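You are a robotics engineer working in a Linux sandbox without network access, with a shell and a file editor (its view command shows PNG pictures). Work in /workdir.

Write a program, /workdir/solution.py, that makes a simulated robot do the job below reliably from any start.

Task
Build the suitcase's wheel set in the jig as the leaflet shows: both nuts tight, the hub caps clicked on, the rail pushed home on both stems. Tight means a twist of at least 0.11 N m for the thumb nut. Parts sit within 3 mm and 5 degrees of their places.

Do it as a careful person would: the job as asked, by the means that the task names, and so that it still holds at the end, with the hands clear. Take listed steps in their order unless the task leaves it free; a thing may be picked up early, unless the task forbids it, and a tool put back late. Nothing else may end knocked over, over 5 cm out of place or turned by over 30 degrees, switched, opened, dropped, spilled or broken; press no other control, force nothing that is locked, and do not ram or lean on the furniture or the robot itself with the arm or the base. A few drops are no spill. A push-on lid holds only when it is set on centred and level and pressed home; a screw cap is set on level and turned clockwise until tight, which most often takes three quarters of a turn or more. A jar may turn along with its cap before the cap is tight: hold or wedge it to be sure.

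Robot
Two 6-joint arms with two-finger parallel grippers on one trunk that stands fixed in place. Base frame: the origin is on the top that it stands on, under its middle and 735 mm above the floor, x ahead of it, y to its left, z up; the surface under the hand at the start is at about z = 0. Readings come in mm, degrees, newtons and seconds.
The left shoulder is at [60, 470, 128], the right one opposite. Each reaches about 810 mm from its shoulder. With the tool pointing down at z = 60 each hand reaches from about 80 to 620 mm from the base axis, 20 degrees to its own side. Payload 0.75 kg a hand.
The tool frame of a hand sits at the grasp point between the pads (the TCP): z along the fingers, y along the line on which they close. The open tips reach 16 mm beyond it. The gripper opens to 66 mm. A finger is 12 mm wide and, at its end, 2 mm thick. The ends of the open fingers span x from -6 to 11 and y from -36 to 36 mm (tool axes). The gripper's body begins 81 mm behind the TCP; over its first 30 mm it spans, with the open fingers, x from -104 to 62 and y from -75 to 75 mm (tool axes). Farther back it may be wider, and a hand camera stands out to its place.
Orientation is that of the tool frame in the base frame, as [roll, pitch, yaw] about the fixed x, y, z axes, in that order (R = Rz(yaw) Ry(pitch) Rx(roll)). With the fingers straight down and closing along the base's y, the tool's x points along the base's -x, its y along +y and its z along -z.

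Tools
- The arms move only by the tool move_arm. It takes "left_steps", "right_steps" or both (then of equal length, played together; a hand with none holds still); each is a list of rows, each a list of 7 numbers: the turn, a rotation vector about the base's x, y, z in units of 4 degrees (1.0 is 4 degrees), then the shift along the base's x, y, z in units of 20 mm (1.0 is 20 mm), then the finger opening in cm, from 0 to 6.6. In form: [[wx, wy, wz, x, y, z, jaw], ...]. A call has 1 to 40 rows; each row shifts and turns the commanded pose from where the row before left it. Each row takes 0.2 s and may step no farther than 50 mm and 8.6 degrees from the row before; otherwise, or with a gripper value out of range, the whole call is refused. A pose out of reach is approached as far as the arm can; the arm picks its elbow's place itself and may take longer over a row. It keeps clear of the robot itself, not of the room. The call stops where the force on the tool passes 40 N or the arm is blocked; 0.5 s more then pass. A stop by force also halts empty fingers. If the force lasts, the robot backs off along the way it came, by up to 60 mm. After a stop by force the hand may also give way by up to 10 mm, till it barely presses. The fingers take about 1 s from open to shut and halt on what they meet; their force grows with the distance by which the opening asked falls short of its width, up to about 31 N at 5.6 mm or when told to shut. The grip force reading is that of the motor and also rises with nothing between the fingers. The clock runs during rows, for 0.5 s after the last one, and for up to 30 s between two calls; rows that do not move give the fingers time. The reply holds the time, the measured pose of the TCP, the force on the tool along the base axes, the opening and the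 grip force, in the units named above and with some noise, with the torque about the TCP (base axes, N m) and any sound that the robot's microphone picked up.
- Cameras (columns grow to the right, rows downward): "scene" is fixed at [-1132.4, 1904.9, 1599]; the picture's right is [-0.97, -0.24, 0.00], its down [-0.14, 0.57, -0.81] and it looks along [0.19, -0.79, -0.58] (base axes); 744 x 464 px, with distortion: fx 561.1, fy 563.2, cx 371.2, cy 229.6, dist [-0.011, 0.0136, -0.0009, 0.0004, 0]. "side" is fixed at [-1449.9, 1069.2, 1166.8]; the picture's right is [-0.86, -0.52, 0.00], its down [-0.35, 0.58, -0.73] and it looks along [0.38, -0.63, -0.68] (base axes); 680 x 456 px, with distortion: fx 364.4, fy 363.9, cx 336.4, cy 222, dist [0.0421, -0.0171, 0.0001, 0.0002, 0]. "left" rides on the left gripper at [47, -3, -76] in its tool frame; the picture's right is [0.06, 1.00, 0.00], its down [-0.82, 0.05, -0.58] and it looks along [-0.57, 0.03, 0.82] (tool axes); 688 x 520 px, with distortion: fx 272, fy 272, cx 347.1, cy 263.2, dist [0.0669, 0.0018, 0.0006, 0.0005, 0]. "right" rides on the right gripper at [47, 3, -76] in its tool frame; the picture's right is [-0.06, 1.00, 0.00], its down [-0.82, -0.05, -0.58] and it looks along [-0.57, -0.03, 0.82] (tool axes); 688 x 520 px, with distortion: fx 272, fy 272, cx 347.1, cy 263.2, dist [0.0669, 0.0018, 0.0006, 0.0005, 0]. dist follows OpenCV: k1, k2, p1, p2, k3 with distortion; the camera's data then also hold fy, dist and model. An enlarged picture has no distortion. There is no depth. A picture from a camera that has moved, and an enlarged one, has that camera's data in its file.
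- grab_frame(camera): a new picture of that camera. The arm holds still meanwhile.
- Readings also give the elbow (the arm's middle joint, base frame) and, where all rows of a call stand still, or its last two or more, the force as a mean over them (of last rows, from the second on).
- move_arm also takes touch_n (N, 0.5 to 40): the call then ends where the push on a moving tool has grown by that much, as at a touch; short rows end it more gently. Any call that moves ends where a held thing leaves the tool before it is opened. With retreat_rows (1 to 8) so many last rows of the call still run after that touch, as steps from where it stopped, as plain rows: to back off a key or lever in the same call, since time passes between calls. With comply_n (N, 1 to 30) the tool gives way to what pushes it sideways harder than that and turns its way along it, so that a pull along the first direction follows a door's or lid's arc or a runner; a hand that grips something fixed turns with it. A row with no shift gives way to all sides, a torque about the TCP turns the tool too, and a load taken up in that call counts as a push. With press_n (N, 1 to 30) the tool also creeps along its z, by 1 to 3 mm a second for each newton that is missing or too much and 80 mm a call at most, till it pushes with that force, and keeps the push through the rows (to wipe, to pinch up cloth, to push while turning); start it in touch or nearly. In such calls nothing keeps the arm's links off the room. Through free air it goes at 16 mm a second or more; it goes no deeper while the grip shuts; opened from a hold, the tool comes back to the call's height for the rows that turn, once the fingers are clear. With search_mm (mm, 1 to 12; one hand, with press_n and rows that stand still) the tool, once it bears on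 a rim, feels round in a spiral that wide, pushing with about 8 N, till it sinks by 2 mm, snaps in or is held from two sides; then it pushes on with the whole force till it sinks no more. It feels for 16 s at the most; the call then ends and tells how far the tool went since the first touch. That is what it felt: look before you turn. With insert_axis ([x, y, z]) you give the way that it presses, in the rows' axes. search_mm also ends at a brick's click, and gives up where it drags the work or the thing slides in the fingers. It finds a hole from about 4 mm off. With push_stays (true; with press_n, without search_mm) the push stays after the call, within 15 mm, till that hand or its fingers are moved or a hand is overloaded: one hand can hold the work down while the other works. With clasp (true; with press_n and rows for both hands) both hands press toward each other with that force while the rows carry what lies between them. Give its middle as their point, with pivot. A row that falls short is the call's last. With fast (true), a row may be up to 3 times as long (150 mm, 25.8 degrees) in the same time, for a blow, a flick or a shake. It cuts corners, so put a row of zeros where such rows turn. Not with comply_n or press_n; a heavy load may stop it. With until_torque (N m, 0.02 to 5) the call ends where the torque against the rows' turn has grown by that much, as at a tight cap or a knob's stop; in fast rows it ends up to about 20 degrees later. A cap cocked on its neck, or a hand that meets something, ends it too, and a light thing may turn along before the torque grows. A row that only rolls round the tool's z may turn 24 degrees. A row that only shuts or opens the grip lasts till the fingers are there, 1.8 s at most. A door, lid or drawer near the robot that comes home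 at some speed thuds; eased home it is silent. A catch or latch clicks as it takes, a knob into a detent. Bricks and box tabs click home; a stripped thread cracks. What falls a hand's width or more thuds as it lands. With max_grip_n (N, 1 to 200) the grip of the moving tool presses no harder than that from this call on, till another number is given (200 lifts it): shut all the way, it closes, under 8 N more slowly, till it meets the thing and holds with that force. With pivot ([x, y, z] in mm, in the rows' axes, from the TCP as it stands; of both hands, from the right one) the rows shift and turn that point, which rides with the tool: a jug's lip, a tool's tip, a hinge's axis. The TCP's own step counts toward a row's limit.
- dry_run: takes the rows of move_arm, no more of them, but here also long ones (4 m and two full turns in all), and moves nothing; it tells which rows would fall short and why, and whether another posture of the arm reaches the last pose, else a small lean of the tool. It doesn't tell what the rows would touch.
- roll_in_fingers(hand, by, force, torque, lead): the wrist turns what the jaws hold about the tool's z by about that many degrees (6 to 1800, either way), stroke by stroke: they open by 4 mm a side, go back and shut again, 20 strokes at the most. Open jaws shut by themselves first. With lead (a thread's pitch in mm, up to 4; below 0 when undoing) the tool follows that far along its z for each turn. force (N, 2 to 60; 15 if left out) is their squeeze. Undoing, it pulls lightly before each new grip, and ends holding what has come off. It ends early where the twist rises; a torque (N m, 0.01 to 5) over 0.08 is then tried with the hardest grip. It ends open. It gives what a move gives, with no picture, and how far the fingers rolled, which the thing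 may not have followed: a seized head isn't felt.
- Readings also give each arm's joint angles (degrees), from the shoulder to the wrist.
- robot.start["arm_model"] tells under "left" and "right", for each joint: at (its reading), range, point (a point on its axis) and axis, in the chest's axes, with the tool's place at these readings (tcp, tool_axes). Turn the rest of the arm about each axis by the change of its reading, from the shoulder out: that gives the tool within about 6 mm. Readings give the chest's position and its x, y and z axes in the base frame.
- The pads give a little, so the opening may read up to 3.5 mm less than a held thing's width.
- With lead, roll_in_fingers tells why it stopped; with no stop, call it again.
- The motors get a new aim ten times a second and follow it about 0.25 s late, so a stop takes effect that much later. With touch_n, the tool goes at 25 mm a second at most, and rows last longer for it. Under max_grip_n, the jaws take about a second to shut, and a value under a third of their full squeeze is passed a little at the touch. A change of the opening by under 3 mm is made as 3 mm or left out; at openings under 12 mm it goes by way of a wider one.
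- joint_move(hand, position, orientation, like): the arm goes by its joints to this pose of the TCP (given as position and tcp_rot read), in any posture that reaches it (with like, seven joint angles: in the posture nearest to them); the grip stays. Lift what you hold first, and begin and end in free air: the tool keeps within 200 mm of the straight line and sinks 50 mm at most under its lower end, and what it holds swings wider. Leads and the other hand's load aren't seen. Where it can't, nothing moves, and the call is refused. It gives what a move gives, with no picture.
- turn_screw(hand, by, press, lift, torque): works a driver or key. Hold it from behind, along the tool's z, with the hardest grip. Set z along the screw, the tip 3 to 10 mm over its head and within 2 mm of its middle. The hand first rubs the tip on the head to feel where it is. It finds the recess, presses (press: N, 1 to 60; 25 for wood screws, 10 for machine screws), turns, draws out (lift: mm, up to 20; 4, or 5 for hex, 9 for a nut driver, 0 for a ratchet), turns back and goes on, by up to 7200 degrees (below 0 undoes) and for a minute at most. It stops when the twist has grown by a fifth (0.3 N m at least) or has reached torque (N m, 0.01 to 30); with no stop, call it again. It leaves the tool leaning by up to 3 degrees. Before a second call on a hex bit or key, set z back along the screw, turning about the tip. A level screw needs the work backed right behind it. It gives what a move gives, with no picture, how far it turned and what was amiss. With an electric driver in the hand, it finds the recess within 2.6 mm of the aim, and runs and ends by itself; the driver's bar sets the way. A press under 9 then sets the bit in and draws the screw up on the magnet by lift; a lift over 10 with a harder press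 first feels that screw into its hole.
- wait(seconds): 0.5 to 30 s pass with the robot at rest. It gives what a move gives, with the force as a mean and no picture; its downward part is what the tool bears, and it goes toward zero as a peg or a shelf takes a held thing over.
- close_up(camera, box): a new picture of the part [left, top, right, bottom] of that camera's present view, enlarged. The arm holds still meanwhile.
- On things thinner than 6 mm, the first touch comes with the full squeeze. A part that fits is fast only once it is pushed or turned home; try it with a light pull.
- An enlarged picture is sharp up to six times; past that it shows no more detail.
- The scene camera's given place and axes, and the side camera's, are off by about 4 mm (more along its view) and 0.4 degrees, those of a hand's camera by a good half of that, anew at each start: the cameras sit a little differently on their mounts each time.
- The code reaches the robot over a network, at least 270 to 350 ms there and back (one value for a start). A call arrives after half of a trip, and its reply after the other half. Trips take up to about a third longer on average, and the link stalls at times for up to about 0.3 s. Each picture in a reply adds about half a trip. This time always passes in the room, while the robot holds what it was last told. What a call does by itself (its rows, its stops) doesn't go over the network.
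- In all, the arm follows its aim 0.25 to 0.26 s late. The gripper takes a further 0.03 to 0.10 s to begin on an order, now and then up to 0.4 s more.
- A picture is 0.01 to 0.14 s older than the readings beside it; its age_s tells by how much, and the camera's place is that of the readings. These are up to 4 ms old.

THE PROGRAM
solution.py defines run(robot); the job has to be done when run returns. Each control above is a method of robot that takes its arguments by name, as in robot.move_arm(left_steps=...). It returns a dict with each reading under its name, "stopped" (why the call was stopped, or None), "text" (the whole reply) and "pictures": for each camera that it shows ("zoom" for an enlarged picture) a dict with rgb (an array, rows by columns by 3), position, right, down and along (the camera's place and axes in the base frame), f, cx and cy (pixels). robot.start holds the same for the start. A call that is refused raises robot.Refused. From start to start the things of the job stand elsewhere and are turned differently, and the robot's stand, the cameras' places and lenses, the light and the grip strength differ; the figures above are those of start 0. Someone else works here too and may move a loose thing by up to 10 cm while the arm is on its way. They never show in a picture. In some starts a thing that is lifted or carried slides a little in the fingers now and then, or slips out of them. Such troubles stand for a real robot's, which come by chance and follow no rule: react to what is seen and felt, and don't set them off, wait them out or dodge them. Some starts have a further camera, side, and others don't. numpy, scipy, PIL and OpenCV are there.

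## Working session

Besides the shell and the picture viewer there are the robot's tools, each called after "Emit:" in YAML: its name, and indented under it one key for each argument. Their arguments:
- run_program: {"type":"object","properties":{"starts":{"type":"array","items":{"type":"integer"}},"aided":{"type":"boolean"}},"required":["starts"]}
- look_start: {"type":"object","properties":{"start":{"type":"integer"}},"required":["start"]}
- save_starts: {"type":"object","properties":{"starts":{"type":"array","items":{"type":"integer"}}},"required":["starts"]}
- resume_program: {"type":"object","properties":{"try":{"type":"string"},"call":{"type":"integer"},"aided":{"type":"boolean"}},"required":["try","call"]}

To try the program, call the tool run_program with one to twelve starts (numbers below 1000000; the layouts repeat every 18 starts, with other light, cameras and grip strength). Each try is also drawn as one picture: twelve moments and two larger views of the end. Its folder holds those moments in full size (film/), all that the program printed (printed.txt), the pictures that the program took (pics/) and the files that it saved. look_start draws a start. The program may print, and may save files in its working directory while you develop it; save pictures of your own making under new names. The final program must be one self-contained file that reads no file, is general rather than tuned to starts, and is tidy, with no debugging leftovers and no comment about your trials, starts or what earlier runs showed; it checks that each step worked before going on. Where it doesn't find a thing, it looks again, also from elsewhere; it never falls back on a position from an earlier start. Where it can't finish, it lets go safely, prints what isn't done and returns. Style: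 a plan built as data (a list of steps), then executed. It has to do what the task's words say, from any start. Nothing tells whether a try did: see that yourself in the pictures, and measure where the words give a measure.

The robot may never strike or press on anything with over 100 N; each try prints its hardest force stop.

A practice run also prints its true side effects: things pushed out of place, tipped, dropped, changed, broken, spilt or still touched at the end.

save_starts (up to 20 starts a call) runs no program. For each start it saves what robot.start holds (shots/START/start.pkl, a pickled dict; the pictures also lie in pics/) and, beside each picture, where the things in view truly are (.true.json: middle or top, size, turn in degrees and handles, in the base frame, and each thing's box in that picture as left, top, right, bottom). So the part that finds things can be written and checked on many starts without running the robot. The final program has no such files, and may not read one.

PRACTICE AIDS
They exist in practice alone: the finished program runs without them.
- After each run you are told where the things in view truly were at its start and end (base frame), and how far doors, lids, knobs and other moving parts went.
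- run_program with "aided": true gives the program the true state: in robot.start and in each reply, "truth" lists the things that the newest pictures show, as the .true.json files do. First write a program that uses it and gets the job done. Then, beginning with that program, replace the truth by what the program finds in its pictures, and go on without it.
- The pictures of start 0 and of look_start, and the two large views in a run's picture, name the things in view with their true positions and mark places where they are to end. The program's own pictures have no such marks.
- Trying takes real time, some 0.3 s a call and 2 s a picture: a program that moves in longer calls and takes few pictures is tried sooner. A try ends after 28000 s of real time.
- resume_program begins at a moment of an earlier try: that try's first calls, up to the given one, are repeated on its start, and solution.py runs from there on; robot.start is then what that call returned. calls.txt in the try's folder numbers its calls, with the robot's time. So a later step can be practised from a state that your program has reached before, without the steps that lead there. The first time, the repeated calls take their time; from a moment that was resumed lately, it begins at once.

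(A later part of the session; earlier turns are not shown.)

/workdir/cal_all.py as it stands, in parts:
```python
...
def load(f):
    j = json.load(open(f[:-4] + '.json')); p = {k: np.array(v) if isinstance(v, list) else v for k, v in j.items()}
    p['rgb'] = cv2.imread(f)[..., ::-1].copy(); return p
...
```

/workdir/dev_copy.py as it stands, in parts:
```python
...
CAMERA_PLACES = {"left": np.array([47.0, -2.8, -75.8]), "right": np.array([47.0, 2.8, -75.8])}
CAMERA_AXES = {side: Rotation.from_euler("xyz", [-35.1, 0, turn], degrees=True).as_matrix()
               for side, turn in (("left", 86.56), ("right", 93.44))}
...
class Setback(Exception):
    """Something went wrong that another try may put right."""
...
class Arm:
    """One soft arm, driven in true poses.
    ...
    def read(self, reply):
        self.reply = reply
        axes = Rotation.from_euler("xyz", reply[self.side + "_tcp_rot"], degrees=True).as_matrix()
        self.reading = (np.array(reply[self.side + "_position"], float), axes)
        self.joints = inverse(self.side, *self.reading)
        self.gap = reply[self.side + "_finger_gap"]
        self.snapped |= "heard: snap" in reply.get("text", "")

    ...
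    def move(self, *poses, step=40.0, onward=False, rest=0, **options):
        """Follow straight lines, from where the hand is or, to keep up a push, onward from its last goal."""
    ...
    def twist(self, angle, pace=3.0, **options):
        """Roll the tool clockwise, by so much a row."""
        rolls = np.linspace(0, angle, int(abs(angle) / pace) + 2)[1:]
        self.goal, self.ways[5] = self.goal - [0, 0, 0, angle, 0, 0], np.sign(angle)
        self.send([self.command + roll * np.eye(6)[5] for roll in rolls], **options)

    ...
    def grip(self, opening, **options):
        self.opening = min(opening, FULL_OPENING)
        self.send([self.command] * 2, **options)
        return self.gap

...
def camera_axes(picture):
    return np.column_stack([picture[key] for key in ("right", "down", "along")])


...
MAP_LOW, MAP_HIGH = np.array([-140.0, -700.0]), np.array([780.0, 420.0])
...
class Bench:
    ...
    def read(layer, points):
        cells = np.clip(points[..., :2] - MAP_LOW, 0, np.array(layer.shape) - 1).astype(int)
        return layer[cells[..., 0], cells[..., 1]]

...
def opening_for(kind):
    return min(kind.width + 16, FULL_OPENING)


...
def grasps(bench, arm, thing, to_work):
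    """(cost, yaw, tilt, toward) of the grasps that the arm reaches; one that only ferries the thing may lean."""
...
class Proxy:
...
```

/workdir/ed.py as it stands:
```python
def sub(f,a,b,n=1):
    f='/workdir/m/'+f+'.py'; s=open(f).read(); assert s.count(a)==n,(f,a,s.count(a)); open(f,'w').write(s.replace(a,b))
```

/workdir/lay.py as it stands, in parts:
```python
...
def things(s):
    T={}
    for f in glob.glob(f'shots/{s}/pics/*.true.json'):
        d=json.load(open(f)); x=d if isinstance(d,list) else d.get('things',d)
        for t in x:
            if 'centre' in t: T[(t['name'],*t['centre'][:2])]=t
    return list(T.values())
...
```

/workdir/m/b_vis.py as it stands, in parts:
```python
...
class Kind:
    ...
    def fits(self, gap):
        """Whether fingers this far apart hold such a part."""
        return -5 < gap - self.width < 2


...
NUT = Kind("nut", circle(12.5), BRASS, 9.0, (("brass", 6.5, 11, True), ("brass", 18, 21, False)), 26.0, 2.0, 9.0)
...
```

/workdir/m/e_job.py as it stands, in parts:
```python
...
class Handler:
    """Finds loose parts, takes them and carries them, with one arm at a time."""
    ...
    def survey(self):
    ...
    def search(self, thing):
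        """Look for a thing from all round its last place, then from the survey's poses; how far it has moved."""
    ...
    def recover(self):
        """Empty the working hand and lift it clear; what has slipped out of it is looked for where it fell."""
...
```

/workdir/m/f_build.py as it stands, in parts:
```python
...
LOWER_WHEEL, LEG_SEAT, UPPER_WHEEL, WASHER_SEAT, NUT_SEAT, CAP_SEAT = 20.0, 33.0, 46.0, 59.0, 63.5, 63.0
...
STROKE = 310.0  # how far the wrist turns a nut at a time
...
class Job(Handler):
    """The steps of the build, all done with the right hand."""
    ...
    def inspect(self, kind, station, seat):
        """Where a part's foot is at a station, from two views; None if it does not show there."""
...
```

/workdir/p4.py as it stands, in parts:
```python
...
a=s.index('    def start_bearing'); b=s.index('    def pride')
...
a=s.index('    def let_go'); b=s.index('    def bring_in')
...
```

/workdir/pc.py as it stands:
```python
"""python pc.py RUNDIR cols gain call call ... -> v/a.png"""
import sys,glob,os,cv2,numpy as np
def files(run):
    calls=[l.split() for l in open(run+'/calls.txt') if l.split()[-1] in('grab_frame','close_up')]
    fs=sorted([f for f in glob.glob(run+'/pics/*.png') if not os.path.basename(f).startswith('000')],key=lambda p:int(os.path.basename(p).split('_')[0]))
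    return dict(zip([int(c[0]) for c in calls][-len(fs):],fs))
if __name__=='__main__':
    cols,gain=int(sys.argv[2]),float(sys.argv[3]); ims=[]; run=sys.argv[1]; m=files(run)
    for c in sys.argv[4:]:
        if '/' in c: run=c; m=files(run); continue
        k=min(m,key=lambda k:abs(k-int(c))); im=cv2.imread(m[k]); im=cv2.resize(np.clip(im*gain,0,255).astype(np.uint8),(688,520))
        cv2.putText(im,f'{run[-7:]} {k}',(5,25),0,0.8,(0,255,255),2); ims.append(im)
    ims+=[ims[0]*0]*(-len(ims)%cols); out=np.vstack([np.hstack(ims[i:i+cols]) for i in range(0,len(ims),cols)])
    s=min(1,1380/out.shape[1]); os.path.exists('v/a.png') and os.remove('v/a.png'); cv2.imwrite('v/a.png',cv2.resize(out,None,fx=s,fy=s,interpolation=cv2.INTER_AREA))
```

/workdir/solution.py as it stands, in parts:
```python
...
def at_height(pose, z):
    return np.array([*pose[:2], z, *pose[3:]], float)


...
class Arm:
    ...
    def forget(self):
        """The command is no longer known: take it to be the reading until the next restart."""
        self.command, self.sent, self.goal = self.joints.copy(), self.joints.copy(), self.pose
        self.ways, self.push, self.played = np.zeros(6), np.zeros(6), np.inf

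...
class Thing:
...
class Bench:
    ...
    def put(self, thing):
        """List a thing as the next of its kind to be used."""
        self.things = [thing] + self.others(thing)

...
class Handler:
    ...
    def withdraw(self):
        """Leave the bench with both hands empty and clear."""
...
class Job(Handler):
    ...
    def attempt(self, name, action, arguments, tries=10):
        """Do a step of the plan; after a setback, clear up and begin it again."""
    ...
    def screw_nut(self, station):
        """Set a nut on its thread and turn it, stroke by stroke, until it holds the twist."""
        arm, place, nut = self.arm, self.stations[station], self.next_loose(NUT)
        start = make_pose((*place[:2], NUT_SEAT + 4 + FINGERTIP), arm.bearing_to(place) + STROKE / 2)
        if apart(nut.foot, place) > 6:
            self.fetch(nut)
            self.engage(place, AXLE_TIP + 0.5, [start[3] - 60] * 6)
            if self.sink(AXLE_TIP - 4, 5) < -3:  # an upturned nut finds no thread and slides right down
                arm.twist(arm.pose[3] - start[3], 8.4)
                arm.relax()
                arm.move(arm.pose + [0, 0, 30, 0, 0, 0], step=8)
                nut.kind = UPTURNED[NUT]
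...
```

View /workdir/v/a.png

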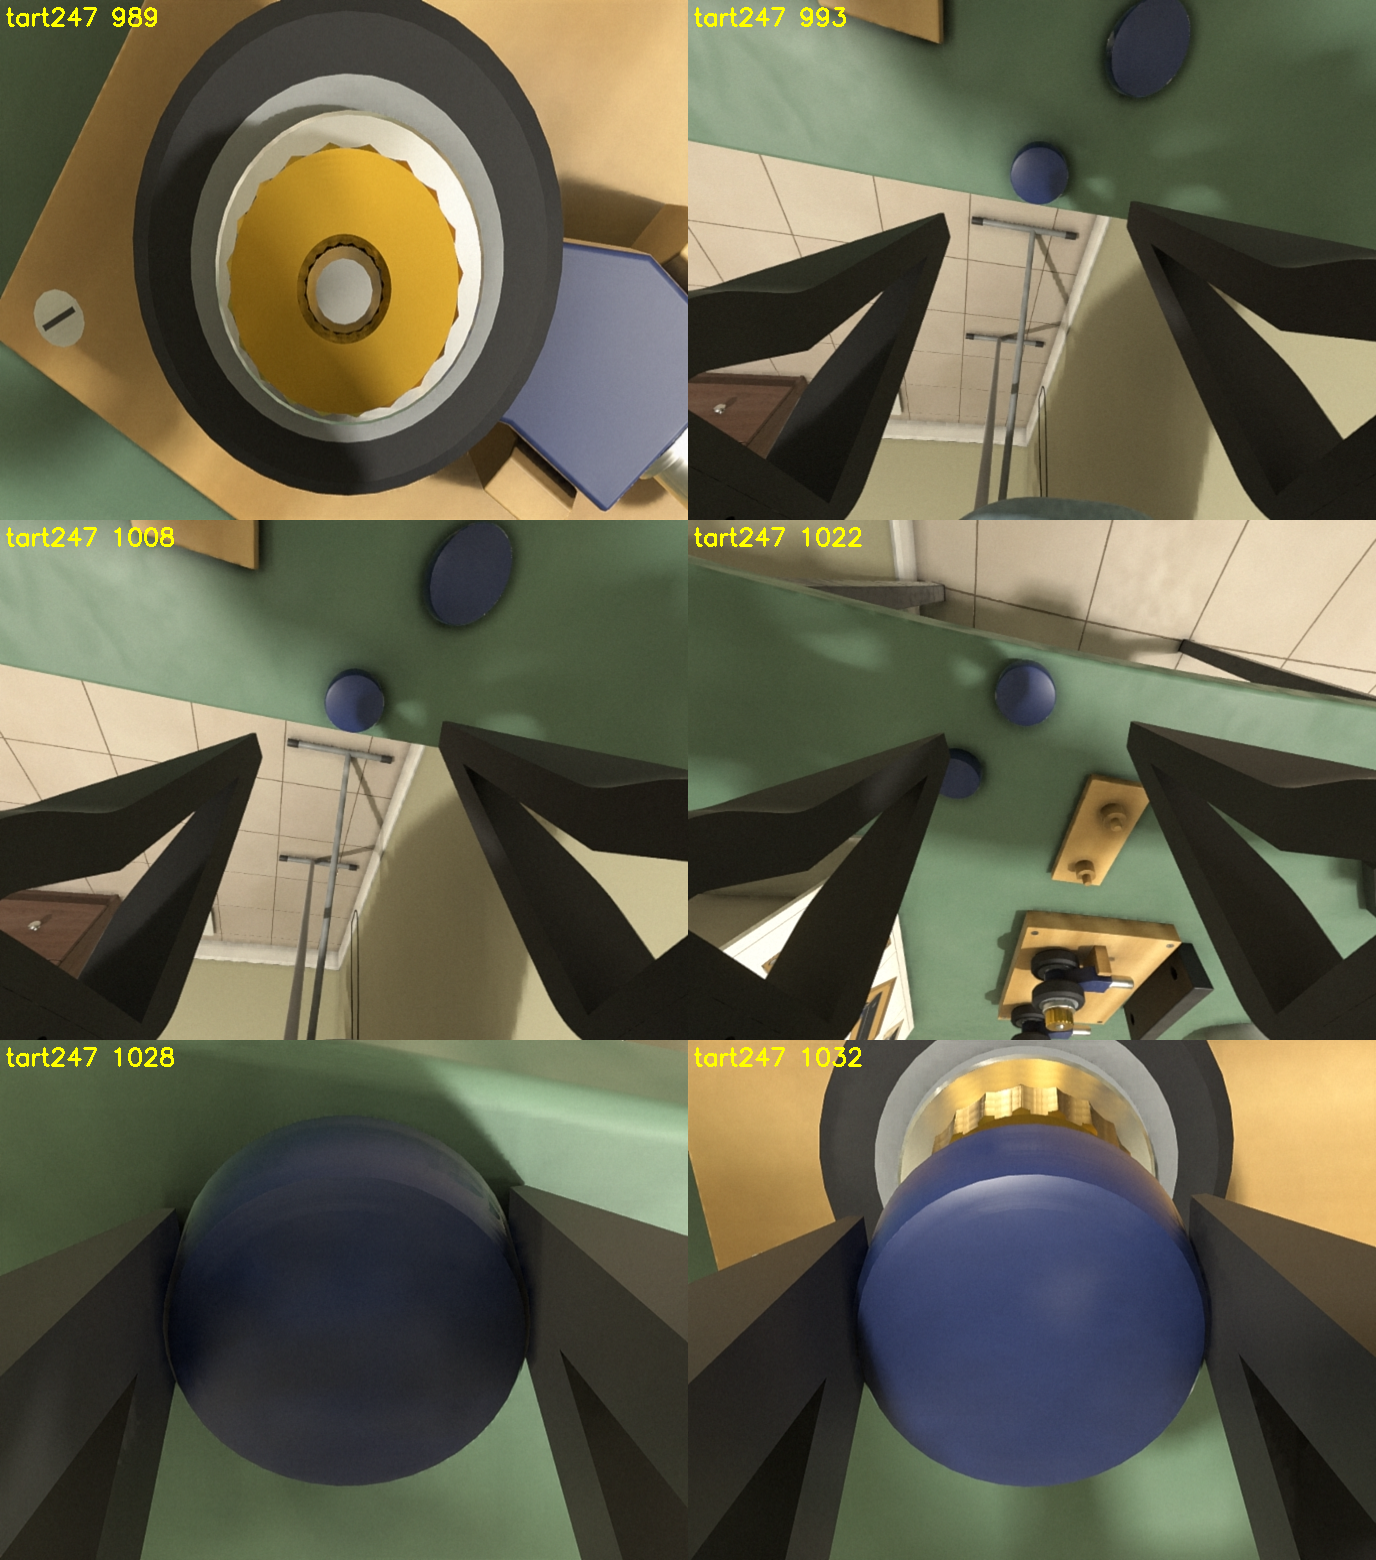

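```bash
cd /workdir && python - <<'EOF'
import json,cv2,numpy as np,os
from pc import files
m=files('runs/079_start247')
for k in (993,1008,1022):
    j=json.load(open(m[k].replace('.png','.json'))); print(k,{a:np.round(j[a],2).tolist() for a in ('position','right','down','along')})
fs=['runs/079_start247/pics/000_scene.png']
im=cv2.imread(fs[0]); print(im.shape)
import glob
print(sorted(glob.glob('runs/079_start247/film/*')))
g=sorted(glob.glob('runs/079_start247/film/*'))
os.remove('v/a.png'); cv2.imwrite('v/a.png',cv2.resize(cv2.imread('runs/079_start247/film.png'),None,fx=0.8,fy=0.8,interpolation=cv2.INTER_AREA))
EOF
sed -n 120,230p m/d_world.py
```

```text
993 {'position': [441.9, -467.3, 158.4], 'right': [0.97, 0.24, -0.05], 'down': [0.22, -0.74, 0.64], 'along': [0.11, -0.63, -0.77]}
1008 {'position': [442.2, -466.1, 153.0], 'right': [0.97, 0.24, -0.07], 'down': [0.23, -0.74, 0.63], 'along': [0.1, -0.63, -0.77]}
1022 {'position': [463.9, -557.9, 159.5], 'right': [-0.97, -0.25, 0.07], 'down': [-0.18, 0.84, 0.51], 'along': [-0.19, 0.48, -0.85]}
(464, 744, 3)
['runs/079_start247/film/00_0s.png', 'runs/079_start247/film/01_50s.png', 'runs/079_start247/film/02_105s.png', 'runs/079_start247/film/03_174s.png', 'runs/079_start247/film/04_308s.png', 'runs/079_start247/film/05_475s.png', 'runs/079_start247/film/06_762s.png', 'runs/079_start247/film/07_941s.png', 'runs/079_start247/film/08_1163s.png', 'runs/079_start247/film/09_1434s.png', 'runs/079_start247/film/10_1766s.png', 'runs/079_start247/film/11_2150s.png']
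        return room


# ---------------------------------------------------------------- choosing grasps

FINGERTIP = 16.0  # how far the tips reach beyond the TCP
TIP = np.array([0, 0, FINGERTIP])
BODY = np.array([[-104, 25, -81], [-104, -25, -81], [-104, 0, -81], [-60, 30, -81], [-60, -30, -81], [62, 35, -81], [62, -35, -81],
                 [62, 0, -81], [20, 75, -81], [20, -75, -81], [-20, 75, -81], [-20, -75, -81],
                 [55, 30, -130], [55, -30, -130], [50, 0, -165], [50, 0, -200]], float)
CRAMPED = 180.0  # a wrist nearer than this to its shoulder is in the way of its own arm
TRAVEL, HOVER = 145.0, 70.0  # the TCP's height on its way, and its rise over a grasp to look


def hand_points(opening):
    """Points on the outside of the fingers and the gripper's body, in the tool frame."""
    fingers = [[x, side * (opening / 2 + 2 + 0.42 * up), FINGERTIP - up]
               for up in (0, 10, 22, 38, 58) for side in (-1, 1) for x in (-6 - 0.12 * up, 2, 10 + 0.12 * up)]
    return np.vstack([fingers, BODY])


def opening_for(kind):
    return min(kind.width + 16, FULL_OPENING)


def grasp_pose(thing, yaw, tilt=0.0, toward=0.0):
    """The pose that takes the thing between the fingertips, with the tool leaning toward a heading."""
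    pose = make_pose(thing.foot, yaw, tilt * unit(toward - 90)[:2])
    axes = axes_of(pose)
    corners = np.array([[x, y * thing.kind.width / 2, FINGERTIP] for x in (-6, 6) for y in (-1, 1)])
    pose[:2] -= (axes @ [0, 0, FINGERTIP - 5])[:2]
    pose[2] += thing.kind.tips - (corners @ axes.T)[:, 2].min()
    return pose


def hover_over(pose):
    """Where the hand looks from before it goes down to this pose."""
    return pose + [*(-HOVER * axes_of(pose)[:, 2]), 0, 0, 0]


def wrist_of(pose):
    return pose[:3] - HAND * axes_of(pose)[:, 2]


def folding(arm, pose):
    """What it costs that the arm has to fold up tightly for this pose."""
    return max(CRAMPED - apart(wrist_of(pose), SHOULDERS[arm.side]), 0) / 20


def body_distance(arm, pose):
    """How far the hand and the wrist stay from the trunk and from their shoulder."""
    return min(apart(point, body) for point in (pose, wrist_of(pose)) for body in (TRUNK, SHOULDERS[arm.side]))


def crowding(bench, thing, pose):
    """What it costs that other things stand close to the hand."""
    tight = np.maximum(7 - bench.room(pose[:3] + hand_points(opening_for(thing.kind)) @ axes_of(pose).T, thing), 0)
    return 0.3 * np.linalg.norm(tight[:-len(BODY)]) + 0.15 * np.linalg.norm(tight[-len(BODY):])


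def tipping_poses(thing, start):
    """From the grasp of a fallen thing: the poses that swing it round in the air, put it down and draw back."""
    (before, after), leans, toward = thing.kind.tipping.heights, thing.kind.tipping.leans, thing.kind.tipping.toward
    pivot, poses = (thing.foot + [0, 0, before] - start[:3]) @ axes_of(start), []
    aloft = [(lean, max(before, after) + 14, 0) for lean in np.linspace(*leans, 7)]
    for lean, height, back in aloft + [(leans[1], after, 0), (leans[1], after, 30)]:
        poses.append(make_pose(thing.foot + [0, 0, height], start[3], lean * unit(start[3] + toward - 90)[:2]))
        poses[-1][:3] -= axes_of(poses[-1]) @ (pivot + [0, 0, back])
    return poses


def tipping_grasp(bench, arm, thing):
    """(cost, yaw, tilt, toward) of the grasp from which a fallen thing is tipped."""
    bearing, tipping = arm.bearing_to(thing.foot), thing.kind.tipping
    yaw = bearing + wrap(thing.yaw + thing.kind.skew - bearing)
    grasp = (yaw, tipping.leans[0], yaw + tipping.toward)
    start = grasp_pose(thing, *grasp)
    poses = [hover_over(start), start, *tipping_poses(thing, start)]
    _, _, elbow, _, wrist, _ = np.transpose([arm.joints_for(pose) for pose in poses])
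    leeway = min(*elbow - 32, *wrist - 16, *120 - wrist, *(body_distance(arm, pose) / 2 - 100 for pose in poses))
    if leeway < 0 or not all(map(arm.reaches, poses)):
        return (np.inf, *grasp)
    return (4 * max(crowding(bench, thing, pose) for pose in poses) + max(10 - leeway, 0) / 3, *grasp)


def grasps(bench, arm, thing, to_work):
    """(cost, yaw, tilt, toward) of the grasps that the arm reaches; one that only ferries the thing may lean."""
    kind, bearing, found = thing.kind, arm.bearing_to(thing.foot), []
    if to_work and kind.tipping:
        return [tipping_grasp(bench, arm, thing)]
    if kind.skew:
        yaws = [(thing.yaw + kind.skew * share + half, 0.75 * abs(share - 1)) for share in (1, 0.33, 1.47) for half in (0, 180)]
    elif kind.period:
        yaws = [(thing.yaw, 0), (thing.yaw + 180, 0)]
    else:
        yaws = [(bearing + turn, 0) for turn in range(-160, 161, 10)]
    inward = 180 * (apart(thing.foot, SHOULDERS[arm.side]) < CRAMPED)
    for yaw, cost in yaws:
        yaw = bearing + wrap(yaw - bearing)
        ahead = bearing + wrap(yaw - bearing, 180)
        headings = np.array([ahead, (ahead + bearing) / 2, bearing] if kind.skew else [ahead]) + inward
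        for tilt, toward in [(0, 0)] + [(t, h) for t in (8, 14, 20, 27, 34) for h in headings if not to_work]:
            pose = grasp_pose(thing, yaw, tilt, toward)
            sideways = tilt * abs(np.sin(np.radians(toward - yaw)))
            if sideways < 24 and arm.reaches(pose, 32) and arm.reaches(hover_over(pose), 28):
                repeats = sum(abs(yaw - old[0]) < 25 and tilt == old[1] for old in thing.missed)
                ease = ((yaw - bearing) / 130) ** 2 + 0.04 * tilt + 0.2 * sideways
                found.append((cost + crowding(bench, thing, pose) + folding(arm, pose) + repeats + ease, yaw, tilt, toward))
    return found
```

View /workdir/v/a.png

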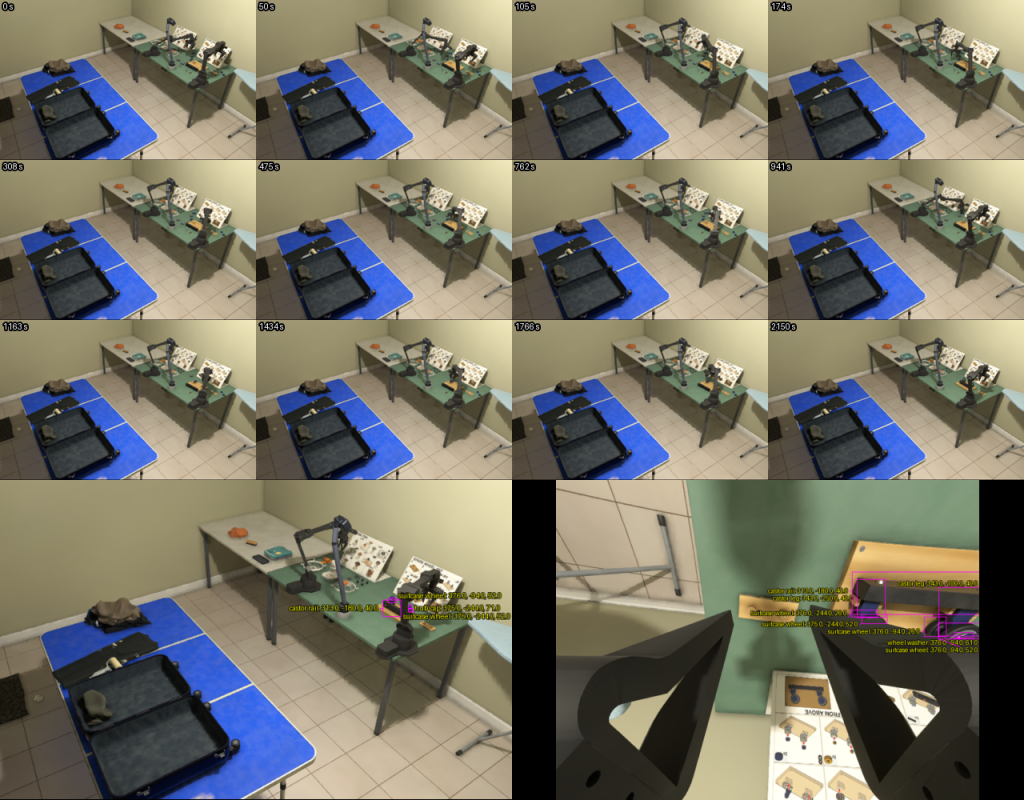

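```bash
cd /workdir && sed -n 1,121p m/d_world.py; python - <<'EOF'
import cv2,os
im=cv2.imread('runs/079_start247/film/10_1766s.png'); print(im.shape)
h,w=im.shape[:2]
c=im[int(h*0.1):int(h*0.8),int(w*0.55):]
os.remove('v/a.png'); cv2.imwrite('v/a.png',cv2.resize(c,None,fx=2.5,fy=2.5,interpolation=cv2.INTER_CUBIC))
EOF
```

```text
# ---------------------------------------------------------------- the bench

BOARD_TOP, BOARD_HALF = 18.0, np.array([80.0, 125.0])
SCREW_PLACES = np.array([[x, y, 0.0] for x in (-71, 71) for y in (-116, 116)])
POCKET_PLACES = np.array([[40.4, -68.7, 0.0], [40.4, 81.3, 0.0]])
MAP_LOW, MAP_HIGH = np.array([-140.0, -700.0]), np.array([780.0, 420.0])


@dataclass(eq=False)
class Thing:
    kind: Kind
    foot: np.ndarray  # the middle of its underside; of a leg, that of its eye
    yaw: float = 0.0
    bearing: "Thing" = None  # of a wheel, the bearing that was put in it
    missed: tuple = ()  # grasps that failed on it
    upset: bool = False  # whether it may have fallen over

    def discs(self):
        """Middles and radii of circles that cover it from above."""
        local = np.array(self.kind.discs if len(self.kind.discs) else [(0, 0, self.kind.width / 2)], float)
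        return self.foot + (local * [1, 1, 0]) @ about(2, self.yaw).T, local[:, 2]


def in_work_area(point):
    return -40 < point[0] < 680 and -600 < point[1] < 300


def gather(fits, radius):
    """Fits from many views in groups that lie together, the largest group first."""
    groups = []
    for fit in fits:
        group = next((g for g in groups if apart(g[0].centre, fit.centre) < radius), None)
        groups.append([fit]) if group is None else group.append(fit)
    return sorted(groups, key=lambda group: -sum(fit.share for fit in group))


def find_jig(screws):
    """The board's middle and turn, from the four screws in its corners."""
    groups = gather(screws, 4)
    points = np.array([np.median([fit.centre for fit in group], 0) for group in groups]).reshape(-1, 3)
    best = (0, None, None)
    for first in points[:12]:
        for second in points[:12]:
            for a, b in ((0, 1), (2, 3), (0, 3), (1, 2)):
                yaw = wrap(heading(second - first) - heading(SCREW_PLACES[b] - SCREW_PLACES[a]))
                corners = first + (SCREW_PLACES - SCREW_PLACES[a]) @ about(2, yaw).T
                corner, group = np.nonzero(apart(corners[:, None], points[None]) < 4)
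                votes = sum(len(groups[g]) for g in group)
                if abs(yaw) < 45 and len(set(corner)) >= 3 and votes > best[0]:
                    best = (votes, corner, group)
    if not best[0]:
        return None
    local, seen = SCREW_PLACES[best[1]], points[best[2]]
    a, b = local - local.mean(0), seen - seen.mean(0)
    yaw = np.degrees(np.arctan2(np.cross(a, b)[:, 2].sum(), np.sum(a * b)))
    return seen.mean(0) - about(2, yaw) @ local.mean(0), yaw


class Bench:
    """Where the jig, the loose parts and all other things are."""

    def __init__(self, plans):
        self.things, fits = [], {kind: [] for kind in PARTS}
        seen, table, wood = np.zeros((3, *(MAP_HIGH - MAP_LOW).astype(int)), np.float32)
        for plan in plans:
            for kind in PARTS:
                fits[kind] += detect(plan, kind)
            move = np.float32([[1, 0, plan.corner[1] - MAP_LOW[1]], [0, 1, plan.corner[0] - MAP_LOW[0]]])
            for total, layer in ((seen, plan.seen.astype(np.float32)), (table, plan.colours["table"]), (wood, plan.colours["wood"])):
                total += cv2.warpAffine(layer, move, total.shape[::-1], flags=cv2.INTER_NEAREST)
        for kind, wanted in PARTS.items():
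            groups = [g for g in gather(fits[kind], 45 if kind is RAIL else 10) if self.vacant(g[0].centre)]
            for group in groups[:wanted]:
                yaws = [group[0].yaw + wrap(fit.yaw - group[0].yaw, 180) for fit in group]
                foot = np.median([fit.centre for fit in group], 0) - [0, 0, kind.face]
                self.things.append(Thing(kind, foot, np.median(yaws)))
        self.things.sort(key=lambda thing: apart(thing.foot, SHOULDERS["right"]))
        loose = np.zeros(seen.shape, np.uint8)
        for thing in self.things:
            for middle, radius in zip(*thing.discs()):
                cv2.circle(loose, (middle[:2] - MAP_LOW)[::-1].astype(int).tolist(), int(radius + 5 + 0.4 * thing.kind.height), 1, -1)
        wooden = ndimage.binary_fill_holes(ndimage.binary_opening(wood > 0.5 * seen, np.ones((17, 17))))
        other = (table + wood <= 0.55 * seen) & (loose == 0) & ~ndimage.binary_dilation(wooden, iterations=5)
        self.cover = cv2.blur((table < 0.5 * seen).astype(np.float32), (121, 121))  # high on large things, such as the leaflet
        self.wood, self.other = self.distances(wooden), self.distances(ndimage.binary_opening(other, np.ones((3, 3))))

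    def put(self, thing):
        """List a thing as the next of its kind to be used."""
        self.things = [thing] + self.others(thing)

    def others(self, thing, beyond=-1.0):
        return [t for t in self.things if t is not thing and apart(t.foot, thing.foot) > beyond]

    def strike(self, thing):
        self.things = self.others(thing)

    def vacant(self, point):
        """Whether a point lies in the work area and under no listed part."""
        return in_work_area(point) and all(apart(point, t.foot) > 15 for t in self.things)

    @staticmethod
    def distances(mask):
        """The distance to the mask, below zero within it."""
        outside, inside = (cv2.distanceTransform(m.astype(np.uint8), cv2.DIST_L2, 5) for m in (~mask, mask))
        return outside - inside

    @staticmethod
    def read(layer, points):
        cells = np.clip(points[..., :2] - MAP_LOW, 0, np.array(layer.shape) - 1).astype(int)
        return layer[cells[..., 0], cells[..., 1]]

    def room(self, points, besides=None):
        """The level distance from each point to the nearest thing that reaches up to it."""
        wood, other, z = self.read(self.wood, points), self.read(self.other, points), points[..., 2]
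        room = np.minimum(other + 0.3 * z, np.where(z < BOARD_TOP + 2, wood, np.inf))
        for thing in self.others(besides, 8) if besides else self.things:
            middles, radii = thing.discs()
            gap = (apart(points[..., None, :], middles) - radii).min(-1)
            room = np.minimum(room, np.where(z < thing.foot[2] + thing.kind.height + 4, gap, np.inf))
        return room

(400, 640, 3)
```

View /workdir/v/a.png

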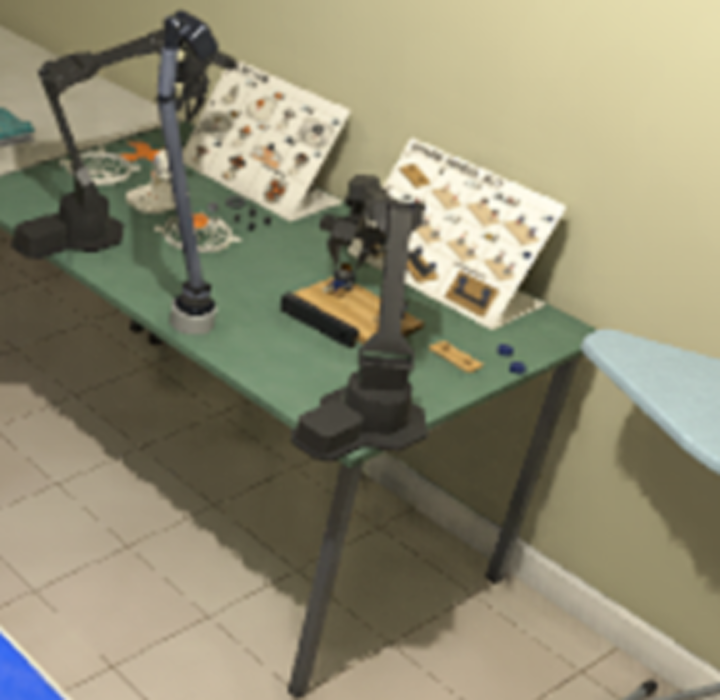

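```bash
cd /workdir && cat off.py; cat mk.py; sed -n 1,60p runs/079_start247/calls.txt | awk '{printf "%s", substr($4,1,1)}'
```

```text
"""offline helper: job with a saved state and the pictures of a run"""
import json, cv2, numpy as np, solution as S, io
from pc import files
def load(f):
    j = json.load(open(f[:-4] + '.json')); p = {k: np.array(v) if isinstance(v, list) else v for k, v in j.items()}
    p['rgb'] = cv2.imread(f)[..., ::-1].copy(); return p
class R:
    n = 0; log = io.StringIO(); Refused = KeyError
    start = {f'{s}_{k}': v for s, y in (('left', 470), ('right', -305)) for k, v in (('tcp_rot', [180, 0, 180]), ('position', [300, y, 300]), ('finger_gap', 66))}
def job_of(state):
    job = S.Job(R()); S.restore(job, state); return job
def view(job, run, call):
    f = files(run)[call]; side = 'left' if 'left' in f else 'right'
    return job.arms[side].view_of(load(f))
import sys, re
s=''.join(open(f'm/{f}.py').read() for f in ('a_kin','b_vis','c_arm','d_world','e_job','f_build'))
if 'final' in sys.argv:
    s=s.replace('    def note(self, *words):\n        pass\n\n','')
    s=re.sub(r'(?m)^ +self\.note\(.*\)\n','',s)
    assert 'note(' not in s
else:
    cfg={k:(int(v) if v.isdigit() else v) for k,v in (a.split('=') for a in sys.argv[1:])}
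    s+=open('m/z_dev.py').read().replace('@CFG@',repr(cfg))
    if 'exp' in cfg: s+='\n'+open(cfg['exp']).read()
open('solution.py','w').write(s); compile(s,'solution.py','exec')
jjmmgmgmgmgmgmgjmgmgjmgmgmgmmgjmgmgmmmgmgmgmgjmgmgmgmgjmgmgm
```

```bash
cd /workdir && cat > x/offsurvey.py <<'EOF'
"""python x/offsurvey.py RUN : redo a run's survey from its pictures with the present modules; grasp choices before/after the floor rule"""
import sys, json, cv2, numpy as np, types, re, pickle
sys.path.insert(0, '/workdir'); cv2.setNumThreads(1)
from pc import files
src = ''.join(open(f'/workdir/m/{f}.py').read() for f in ('a_kin', 'b_vis', 'c_arm', 'd_world', 'e_job', 'f_build'))
S = types.ModuleType('S'); sys.modules['S'] = S; exec(src, S.__dict__)
def load(f):
    j = json.load(open(f[:-4] + '.json')); p = {k: np.array(v) if isinstance(v, list) else v for k, v in j.items()}
    p['rgb'] = cv2.imread(f)[..., ::-1].copy(); return p
class R:
    Refused = KeyError
    start = {f'{s}_{k}': v for s, y in (('left', 470), ('right', -305)) for k, v in (('tcp_rot', [180, 0, 180]), ('position', [300, y, 300]), ('finger_gap', 66))}
run = sys.argv[1]; m = files(run); fs = [m[k] for k in sorted(m)][:39]
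job = S.Job(R()); queue = [load(f) for f in fs]
def travel(self, arm, pose):
    p = queue[0]; u, _, v = np.linalg.svd(S.camera_axes(p)); axes = u @ v @ S.CAMERA_AXES[arm.side].T
    arm.reading = (p['position'] - axes @ S.CAMERA_PLACES[arm.side], axes)
S.Handler.travel = travel; S.Arm.restart = lambda *a: None; S.Arm.picture = lambda s: queue.pop(0)
B = S.Bench; kept = []
def Bench(plans):
    kept.extend(plans); return B(kept)
S.Bench = Bench; job.survey(); new = job.bench
S.FLOOR_BEYOND = -700; old = B(kept); old.things += new.things[-2:]
for a, b in zip(old.things[:-2], new.things):
    if a.foot[1] < -380:
        best = [min(S.grasps(bench, job.arm, t, True), default=(np.inf, 0)) for bench, t in ((old, a), (new, b))]
        print(run[-3:], a.kind.name, a.foot[:2].round(), *[f'cost {g[0]:.1f} yaw {g[1]:.0f} |' for g in best])
ims = [np.dstack([(b.wood < 0) * 120, (b.other < 0) * 200, (b.wood < 0) * 250]).astype(np.uint8)[::-1, ::-1] for b in (old, new)]
cv2.imwrite(f'/workdir/v/map{run[-3:]}.png', cv2.resize(np.hstack(ims), None, fx=0.3, fy=0.3, interpolation=cv2.INTER_AREA))
EOF
python - <<'EOF'
from ed import sub
sub('d_world', '''MAP_LOW, MAP_HIGH = np.array([-140.0, -700.0]), np.array([780.0, 420.0])
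''', '''MAP_LOW, MAP_HIGH = np.array([-140.0, -700.0]), np.array([780.0, 420.0])
FLOOR_BEYOND = -560.0  # what looks like wood to the right of this is the floor, where furniture may stand
''')
sub('d_world', '''        wooden = ndimage.binary_fill_holes(''', '''        wood[:, :int(FLOOR_BEYOND - MAP_LOW[1])] = 0
        wooden = ndimage.binary_fill_holes(''')
sub('f_build', '''            if not NUT.fits(arm.grip(0, max_grip_n=20)):
                self.recover()
                self.search(nut)
                raise Setback("the nut is not on its thread")
            arm.twist(STROKE, 8.4, until_torque=0.1)
''', '''            gap = arm.grip(0, max_grip_n=20)
            if not NUT.fits(gap):
                arm.grip(opening_for(NUT), max_grip_n=200)
                if gap > NUT.width:  # the fingers were down on the washer
                    start[2] += 1
                    arm.move(start + [0, 0, 8, 0, 0, 0], step=8)
                    continue
                if self.inspect(NUT, station, NUT_SEAT + 3) is None:
                    self.search(nut)
                raise Setback("the nut is not between the fingers")
            arm.twist(STROKE, 8.4, until_torque=0.1)
''')
EOF
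nproc; time (for s in 247 236 237 238 239 240 241 242 243 244 245 246; do echo runs/079_start$s; done | OMP_NUM_THREADS=1 timeout 500 xargs -P 4 -n 1 python x/offsurvey.py)
```

```text
2
236 cap [ 222. -480.] cost 0.9 yaw -3 | cost 0.9 yaw -3 |
236 axle [ 349. -460.] cost 0.0 yaw 2 | cost 0.0 yaw 2 |
236 axle [ 398. -451.] cost 0.0 yaw 3 | cost 0.0 yaw 3 |
236 washer [ 484. -402.] cost 3.7 yaw -71 | cost 3.7 yaw -71 |
236 washer [ 495. -463.] cost 2.8 yaw 111 | cost 2.8 yaw 111 |
247 nut [ 221. -422.] cost 0.6 yaw 17 | cost 0.6 yaw 17 |
247 axle [ 327. -405.] cost 0.0 yaw 14 | cost 0.0 yaw 14 |
247 washer [ 386. -443.] cost 0.7 yaw 95 | cost 0.7 yaw 95 |
247 washer [ 388. -381.] cost 2.0 yaw -95 | cost 2.0 yaw -95 |
247 cap [ 458. -514.] cost 2.2 yaw -76 | cost 5.1 yaw 94 |
247 cap [ 494. -455.] cost 0.0 yaw 2 | cost 0.0 yaw 2 |
237 cap [ 219. -411.] cost 0.5 yaw 20 | cost 0.5 yaw 20 |
237 axle [ 295. -468.] cost 0.0 yaw 0 | cost 0.0 yaw 0 |
237 washer [ 396. -456.] cost 2.0 yaw 92 | cost 2.0 yaw 92 |
237 washer [ 397. -394.] cost 2.5 yaw -87 | cost 2.5 yaw -87 |
237 nut [ 474. -401.] cost 0.0 yaw 9 | cost 0.0 yaw 9 |
237 nut [ 513. -501.] cost 0.0 yaw -4 | cost 0.1 yaw 26 |
238 nut [ 201. -411.] cost 1.4 yaw 33 | cost 1.4 yaw 33 |
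238 cap [ 276. -429.] cost 0.1 yaw 41 | cost 0.1 yaw 41 |
238 washer [ 375. -485.] cost 1.6 yaw 97 | cost 1.6 yaw 97 |
238 washer [ 376. -423.] cost 2.2 yaw -82 | cost 2.2 yaw -82 |
238 axle [ 436. -404.] cost 0.0 yaw 10 | cost 0.0 yaw 10 |
239 nut [ 229. -474.] cost 0.6 yaw -1 | cost 0.6 yaw -1 |
239 cap [ 235. -407.] cost 0.0 yaw 20 | cost 0.0 yaw 20 |
239 washer [ 361. -428.] cost 0.9 yaw -72 | cost 0.9 yaw -72 |
239 washer [ 372. -489.] cost 0.8 yaw 96 | cost 0.8 yaw 96 |
240 axle [ 211. -447.] cost 1.4 yaw 9 | cost 1.4 yaw 9 |
240 nut [ 336. -472.] cost 0.0 yaw -0 | cost 0.0 yaw -0 |
240 washer [ 463. -428.] cost 3.7 yaw 66 | cost 3.7 yaw 66 |
242 washer [ 370. -420.] cost 0.5 yaw -81 | cost 0.5 yaw -81 |
242 washer [ 390. -479.] cost 0.7 yaw 109 | cost 0.7 yaw 109 |
242 cap [ 489. -456.] cost 0.0 yaw 2 | cost 0.0 yaw 2 |
241 axle [ 194. -495.] cost 3.0 yaw 90 | cost 3.0 yaw 90 |
241 axle [ 243. -443.] cost 0.0 yaw 8 | cost 0.0 yaw 8 |
241 cap [ 510. -443.] cost 0.0 yaw 3 | cost 0.0 yaw 3 |
243 cap [ 196. -505.] cost 2.0 yaw -15 | cost 2.0 yaw -15 |
243 washer [ 299. -517.] cost 0.5 yaw 79 | cost 0.5 yaw 79 |
243 washer [ 314. -457.] cost 0.3 yaw 73 | cost 0.3 yaw 73 |
243 cap [ 377. -432.] cost 0.0 yaw 7 | cost 0.0 yaw 7 |
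243 nut [ 380. -521.] cost 0.0 yaw -9 | cost 0.0 yaw -9 |
243 axle [ 440. -463.] cost 0.0 yaw 1 | cost 0.0 yaw 1 |
244 cap [ 186. -490.] cost 6.1 yaw -9 | cost 6.1 yaw -9 |
244 washer [ 304. -423.] cost 0.4 yaw -69 | cost 0.4 yaw -69 |
244 washer [ 320. -482.] cost 1.1 yaw 97 | cost 1.1 yaw 97 |
244 nut [ 416. -385.] cost 0.0 yaw 13 | cost 0.0 yaw 13 |
244 axle [ 476. -462.] cost 0.0 yaw 1 | cost 0.0 yaw 1 |
244 cap [ 539. -495.] cost 0.0 yaw -3 | cost 0.0 yaw -13 |
245 nut [ 197. -412.] cost 1.6 yaw 23 | cost 1.6 yaw 23 |
245 nut [ 226. -502.] cost 3.3 yaw 89 | cost 3.3 yaw 89 |
245 bearing [ 291. -497.] cost 1.1 yaw 93 | cost 1.1 yaw 93 |
245 washer [ 374. -499.] cost 1.5 yaw 85 | cost 1.5 yaw 85 |
245 washer [ 379. -437.] cost 2.5 yaw -84 | cost 2.5 yaw -84 |
245 axle [ 488. -436.] cost 0.0 yaw 5 | cost 0.0 yaw 5 |
245 cap [ 581. -484.] cost 0.0 yaw -2 | cost 0.0 yaw -2 |
246 cap [ 186. -401.] cost 1.8 yaw 29 | cost 1.8 yaw 29 |
246 washer [ 314. -473.] cost 1.5 yaw 89 | cost 1.5 yaw 89 |
246 washer [ 309. -412.] cost 1.2 yaw 93 | cost 1.2 yaw 93 |
246 cap [ 431. -440.] cost 0.0 yaw 5 | cost 0.0 yaw 5 |
real	6m23.589s
user	12m27.575s
sys	0m10.347s
```

```bash
cd /workdir && cat > x/e_deep.py <<'EOF'
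DEPTHS = [22, -2]
def run(robot):
    robot = Proxy(robot); start = robot._r.wait(seconds=0.5)
    start['pictures'] = {s: robot._r.grab_frame(camera=s)['pictures'][s] for s in ('left', 'right')}
    robot.start = start
    job = robot.job = Job(robot)
    robot._r.move_arm(right_steps=[[0, 0, 0, 0, 0, 0, 4.5]] * 2 + [[0, 0, 0, 0, 0, 1, 4.5]] * 5, max_grip_n=200)
    job.arm.read(robot._r.wait(seconds=0.5)); job.arm.forget()
    job.survey()
    job.bench.things = [t for t in job.bench.things if t.kind is not NUT]
    foot = job.inspect(NUT, 1, NUT_SEAT + 5); print('nut at', foot, job.stations)
    job.stations[1, :2] = foot[:2]
    job.bench.put(Thing(NUT, at_height(job.stations[1], NUT_SEAT + 3)))
    job.attempt('nut', Job.screw_nut, (1,))
    print('DONE'); job.withdraw()
EOF
python mk.py exp=x/e_deep.py && sed -i 's/NUT_SEAT + 4 + FINGERTIP/NUT_SEAT + (DEPTHS.pop(0) if DEPTHS else 4) + FINGERTIP/; s/^\( *\)gap = arm.grip(0, max_grip_n=20)$/&; self.note("nut gap", gap, arm.pose[2] - FINGERTIP, start[2] - FINGERTIP)/' solution.py && grep -n "DEPTHS\|nut gap" solution.py
```

```text
1651:        start = make_pose((*place[:2], NUT_SEAT + (DEPTHS.pop(0) if DEPTHS else 4) + FINGERTIP), arm.bearing_to(place) + STROKE / 2)
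1671:            gap = arm.grip(0, max_grip_n=20); self.note("nut gap", gap, arm.pose[2] - FINGERTIP, start[2] - FINGERTIP)
1877:DEPTHS = [22, -2]
```

Emit:
resume_program:
  try: "079_start237"
  call: 961

```text
start 237: the program ran to its end; ended at 2198 s after 237 calls; force stops 0; side effects: none; picture: runs/081_start237/film.png
truly, at the start (base frame, mm): wheel axle middle [485.0, -297.0, 31.0], turned 120.0 degrees; wheel bearing middle [57.0, -63.0, 7.0], turned 64.0 degrees; suitcase wheel middle [358.0, 8.0, 6.0], turned -4.0 degrees; wheel bearing middle [498.0, -209.0, 7.0], turned -138.0 degrees; suitcase wheel middle [536.0, 167.0, 6.0], turned 93.0 degrees; castor leg middle [375.0, 81.0, 7.0], turned -80.0 degrees; wheel washer middle [405.0, -389.0, 20.0], turned -90.0 degrees; wheel axle middle [304.0, -465.0, 31.0], turned 78.0 degrees; wheel bearing middle [187.0, -170.0, 7.0], turned -170.0 degrees; suitcase wheel middle [268.0, 106.0, 6.0], turned 145.0 degrees; wheel bearing middle [394.0, -319.0, 7.0], turned -46.0 degrees; suitcase wheel middle [122.0, 72.0, 6.0], turned -100.0 degrees; castor leg middle [488.0, 86.0, 7.0], turned 65.0 degrees; wheel washer middle [405.0, -451.0, 20.0], turned -90.0 degrees; castor rail middle [130.0, -114.0, 22.0], turned 90.0 degrees; thumb nut middle [523.0, -494.0, 5.0], turned 64.0 degrees
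truly, at the end (base frame, mm): wheel axle middle [375.0, -94.0, 43.0], turned 85.0 degrees; suitcase wheel middle [375.0, -94.0, 26.0], turned -70.0 degrees; suitcase wheel middle [375.0, -95.0, 52.0], turned -23.0 degrees; castor leg middle [342.0, -251.0, 40.0], turned -90.0 degrees; wheel washer middle [375.0, -94.0, 61.0], turned -98.0 degrees; wheel axle middle [375.0, -244.0, 43.0], turned 85.0 degrees; suitcase wheel middle [375.0, -244.0, 52.0], turned 77.0 degrees; suitcase wheel middle [374.0, -244.0, 26.0], turned 164.0 degrees; castor leg middle [342.0, -100.0, 40.0], turned -90.0 degrees; wheel washer middle [375.0, -244.0, 61.0], turned -178.0 degrees; castor rail middle [130.0, -114.0, 22.0], turned 90.0 degrees; thumb nut middle [375.0, -94.0, 68.0], turned 140.0 degrees; hub cap middle [228.0, -410.0, 6.0], turned 86.0 degrees; thumb nut middle [375.0, -244.0, 68.0], turned -12.0 degrees; hub cap middle [143.0, -277.0, 6.0], turned 147.0 degrees; washer rest middle [404.0, -420.0, 13.0], turned -90.0 degrees
nut at [372.8  -99.79  69.03] [[ 370.13 -250.02    0.  ]
 [ 373.12 -100.05    0.  ]]
Setback in 'nut': the nut is not between the fingers.
DONE
```

```bash
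cd /workdir && grep -v "measure\|grasp" runs/081_start237/log.txt | cut -c1-200 | tail -45
```

```text
35 calibrated left 11 0.02 [-0. 0.01 -0.11 -3.59 0.74 -2.52 -1.46 -1.39 0.51 0.15 -0.25 -0.38 0.4 ]
96 calibrated right 32 0.04 [ 0.02 -0.29 0.04 -0.13 2.67 2.29 -4.85 2.71 6.46 0.09 -0.12 -0.07 0.29]
96 aligned [ 1.2 -1.05] 69
96 jig [ 331.11 -180.53 18. ] -1.14 ((cap 219.00 -413.00) (cap 138.00 -279.00) (rail 129.00 -116.00) (castor 370.00 -250.00) (castor 373.00 -100.00))
103 inspect nut [-0.33 0.26 0.53] -0.00
109 nut gap 0.00 83.29 85.50
115 inspect nut [-0.5 -0.55 2.58] 0.00
115 SETBACK the nut is not between the fingers
125 nut gap 29.00 59.72 61.50
136 nut gap 29.00 60.30 62.50
150 nut gap 29.00 60.18 63.50
161 nut gap 24.10 63.27 64.50
162 stroke [ 0.31 0.81 -1.51 -309.53 0.2 -0.38] 24.10 0.07
170 nut gap 24.80 63.66 64.50
171 stroke [ 0.78 0.62 -1.28 -309.31 -0.27 0.25] 24.50 0.00
175 nut gap 24.50 64.18 64.50
176 stroke [ 0.58 0.01 -0.26 -309.41 -0.47 0.29] 24.10 0.04
180 nut gap 24.10 65.54 64.50
181 stroke [ 0.08 -0.18 0.55 -309.4 -0.45 0.39] 24.10 0.02
187 nut gap 24.50 62.82 64.50
188 stroke [ -0.24 -0.46 -1.64 -309.11 0.01 0.1 ] 24.50 0.04
192 nut gap 24.80 63.65 64.50
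193 stroke [ -0.24 -0.46 -0.85 -115.32 0.06 0.01] 24.80 -0.04
198 creep [0.14 0.13 0.08 0.04 0.05]
216 nut gap 24.50 63.22 64.50
217 stroke [ 0.08 -0.3 -1.42 -14.56 -0.42 1.71] 24.10 -0.02
221 creep [0.08 0.25 0.19 0.22]
228 inspect nut [-0.63 -0.54 -0.28] -0.00
```

```bash
cd /workdir && python mk.py final && cp solution.py final_v5.py && cp -r m m_bak8 && diff final_v4.py final_v5.py; python -c "import solution"
```

```text
775a776
> FLOOR_BEYOND = -560.0  # what looks like wood to the right of this is the floor, where furniture may stand
850a852
>         wood[:, :int(FLOOR_BEYOND - MAP_LOW[1])] = 0
1643,1646c1645,1654
<             if not NUT.fits(arm.grip(0, max_grip_n=20)):
<                 self.recover()
<                 self.search(nut)
<                 raise Setback("the nut is not on its thread")
---
>             gap = arm.grip(0, max_grip_n=20)
>             if not NUT.fits(gap):
>                 arm.grip(opening_for(NUT), max_grip_n=200)
>                 if gap > NUT.width:  # the fingers were down on the washer
>                     start[2] += 1
>                     arm.move(start + [0, 0, 8, 0, 0, 0], step=8)
>                     continue
>                 if self.inspect(NUT, station, NUT_SEAT + 3) is None:
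>                     self.search(nut)
>                 raise Setback("the nut is not between the fingers")
```

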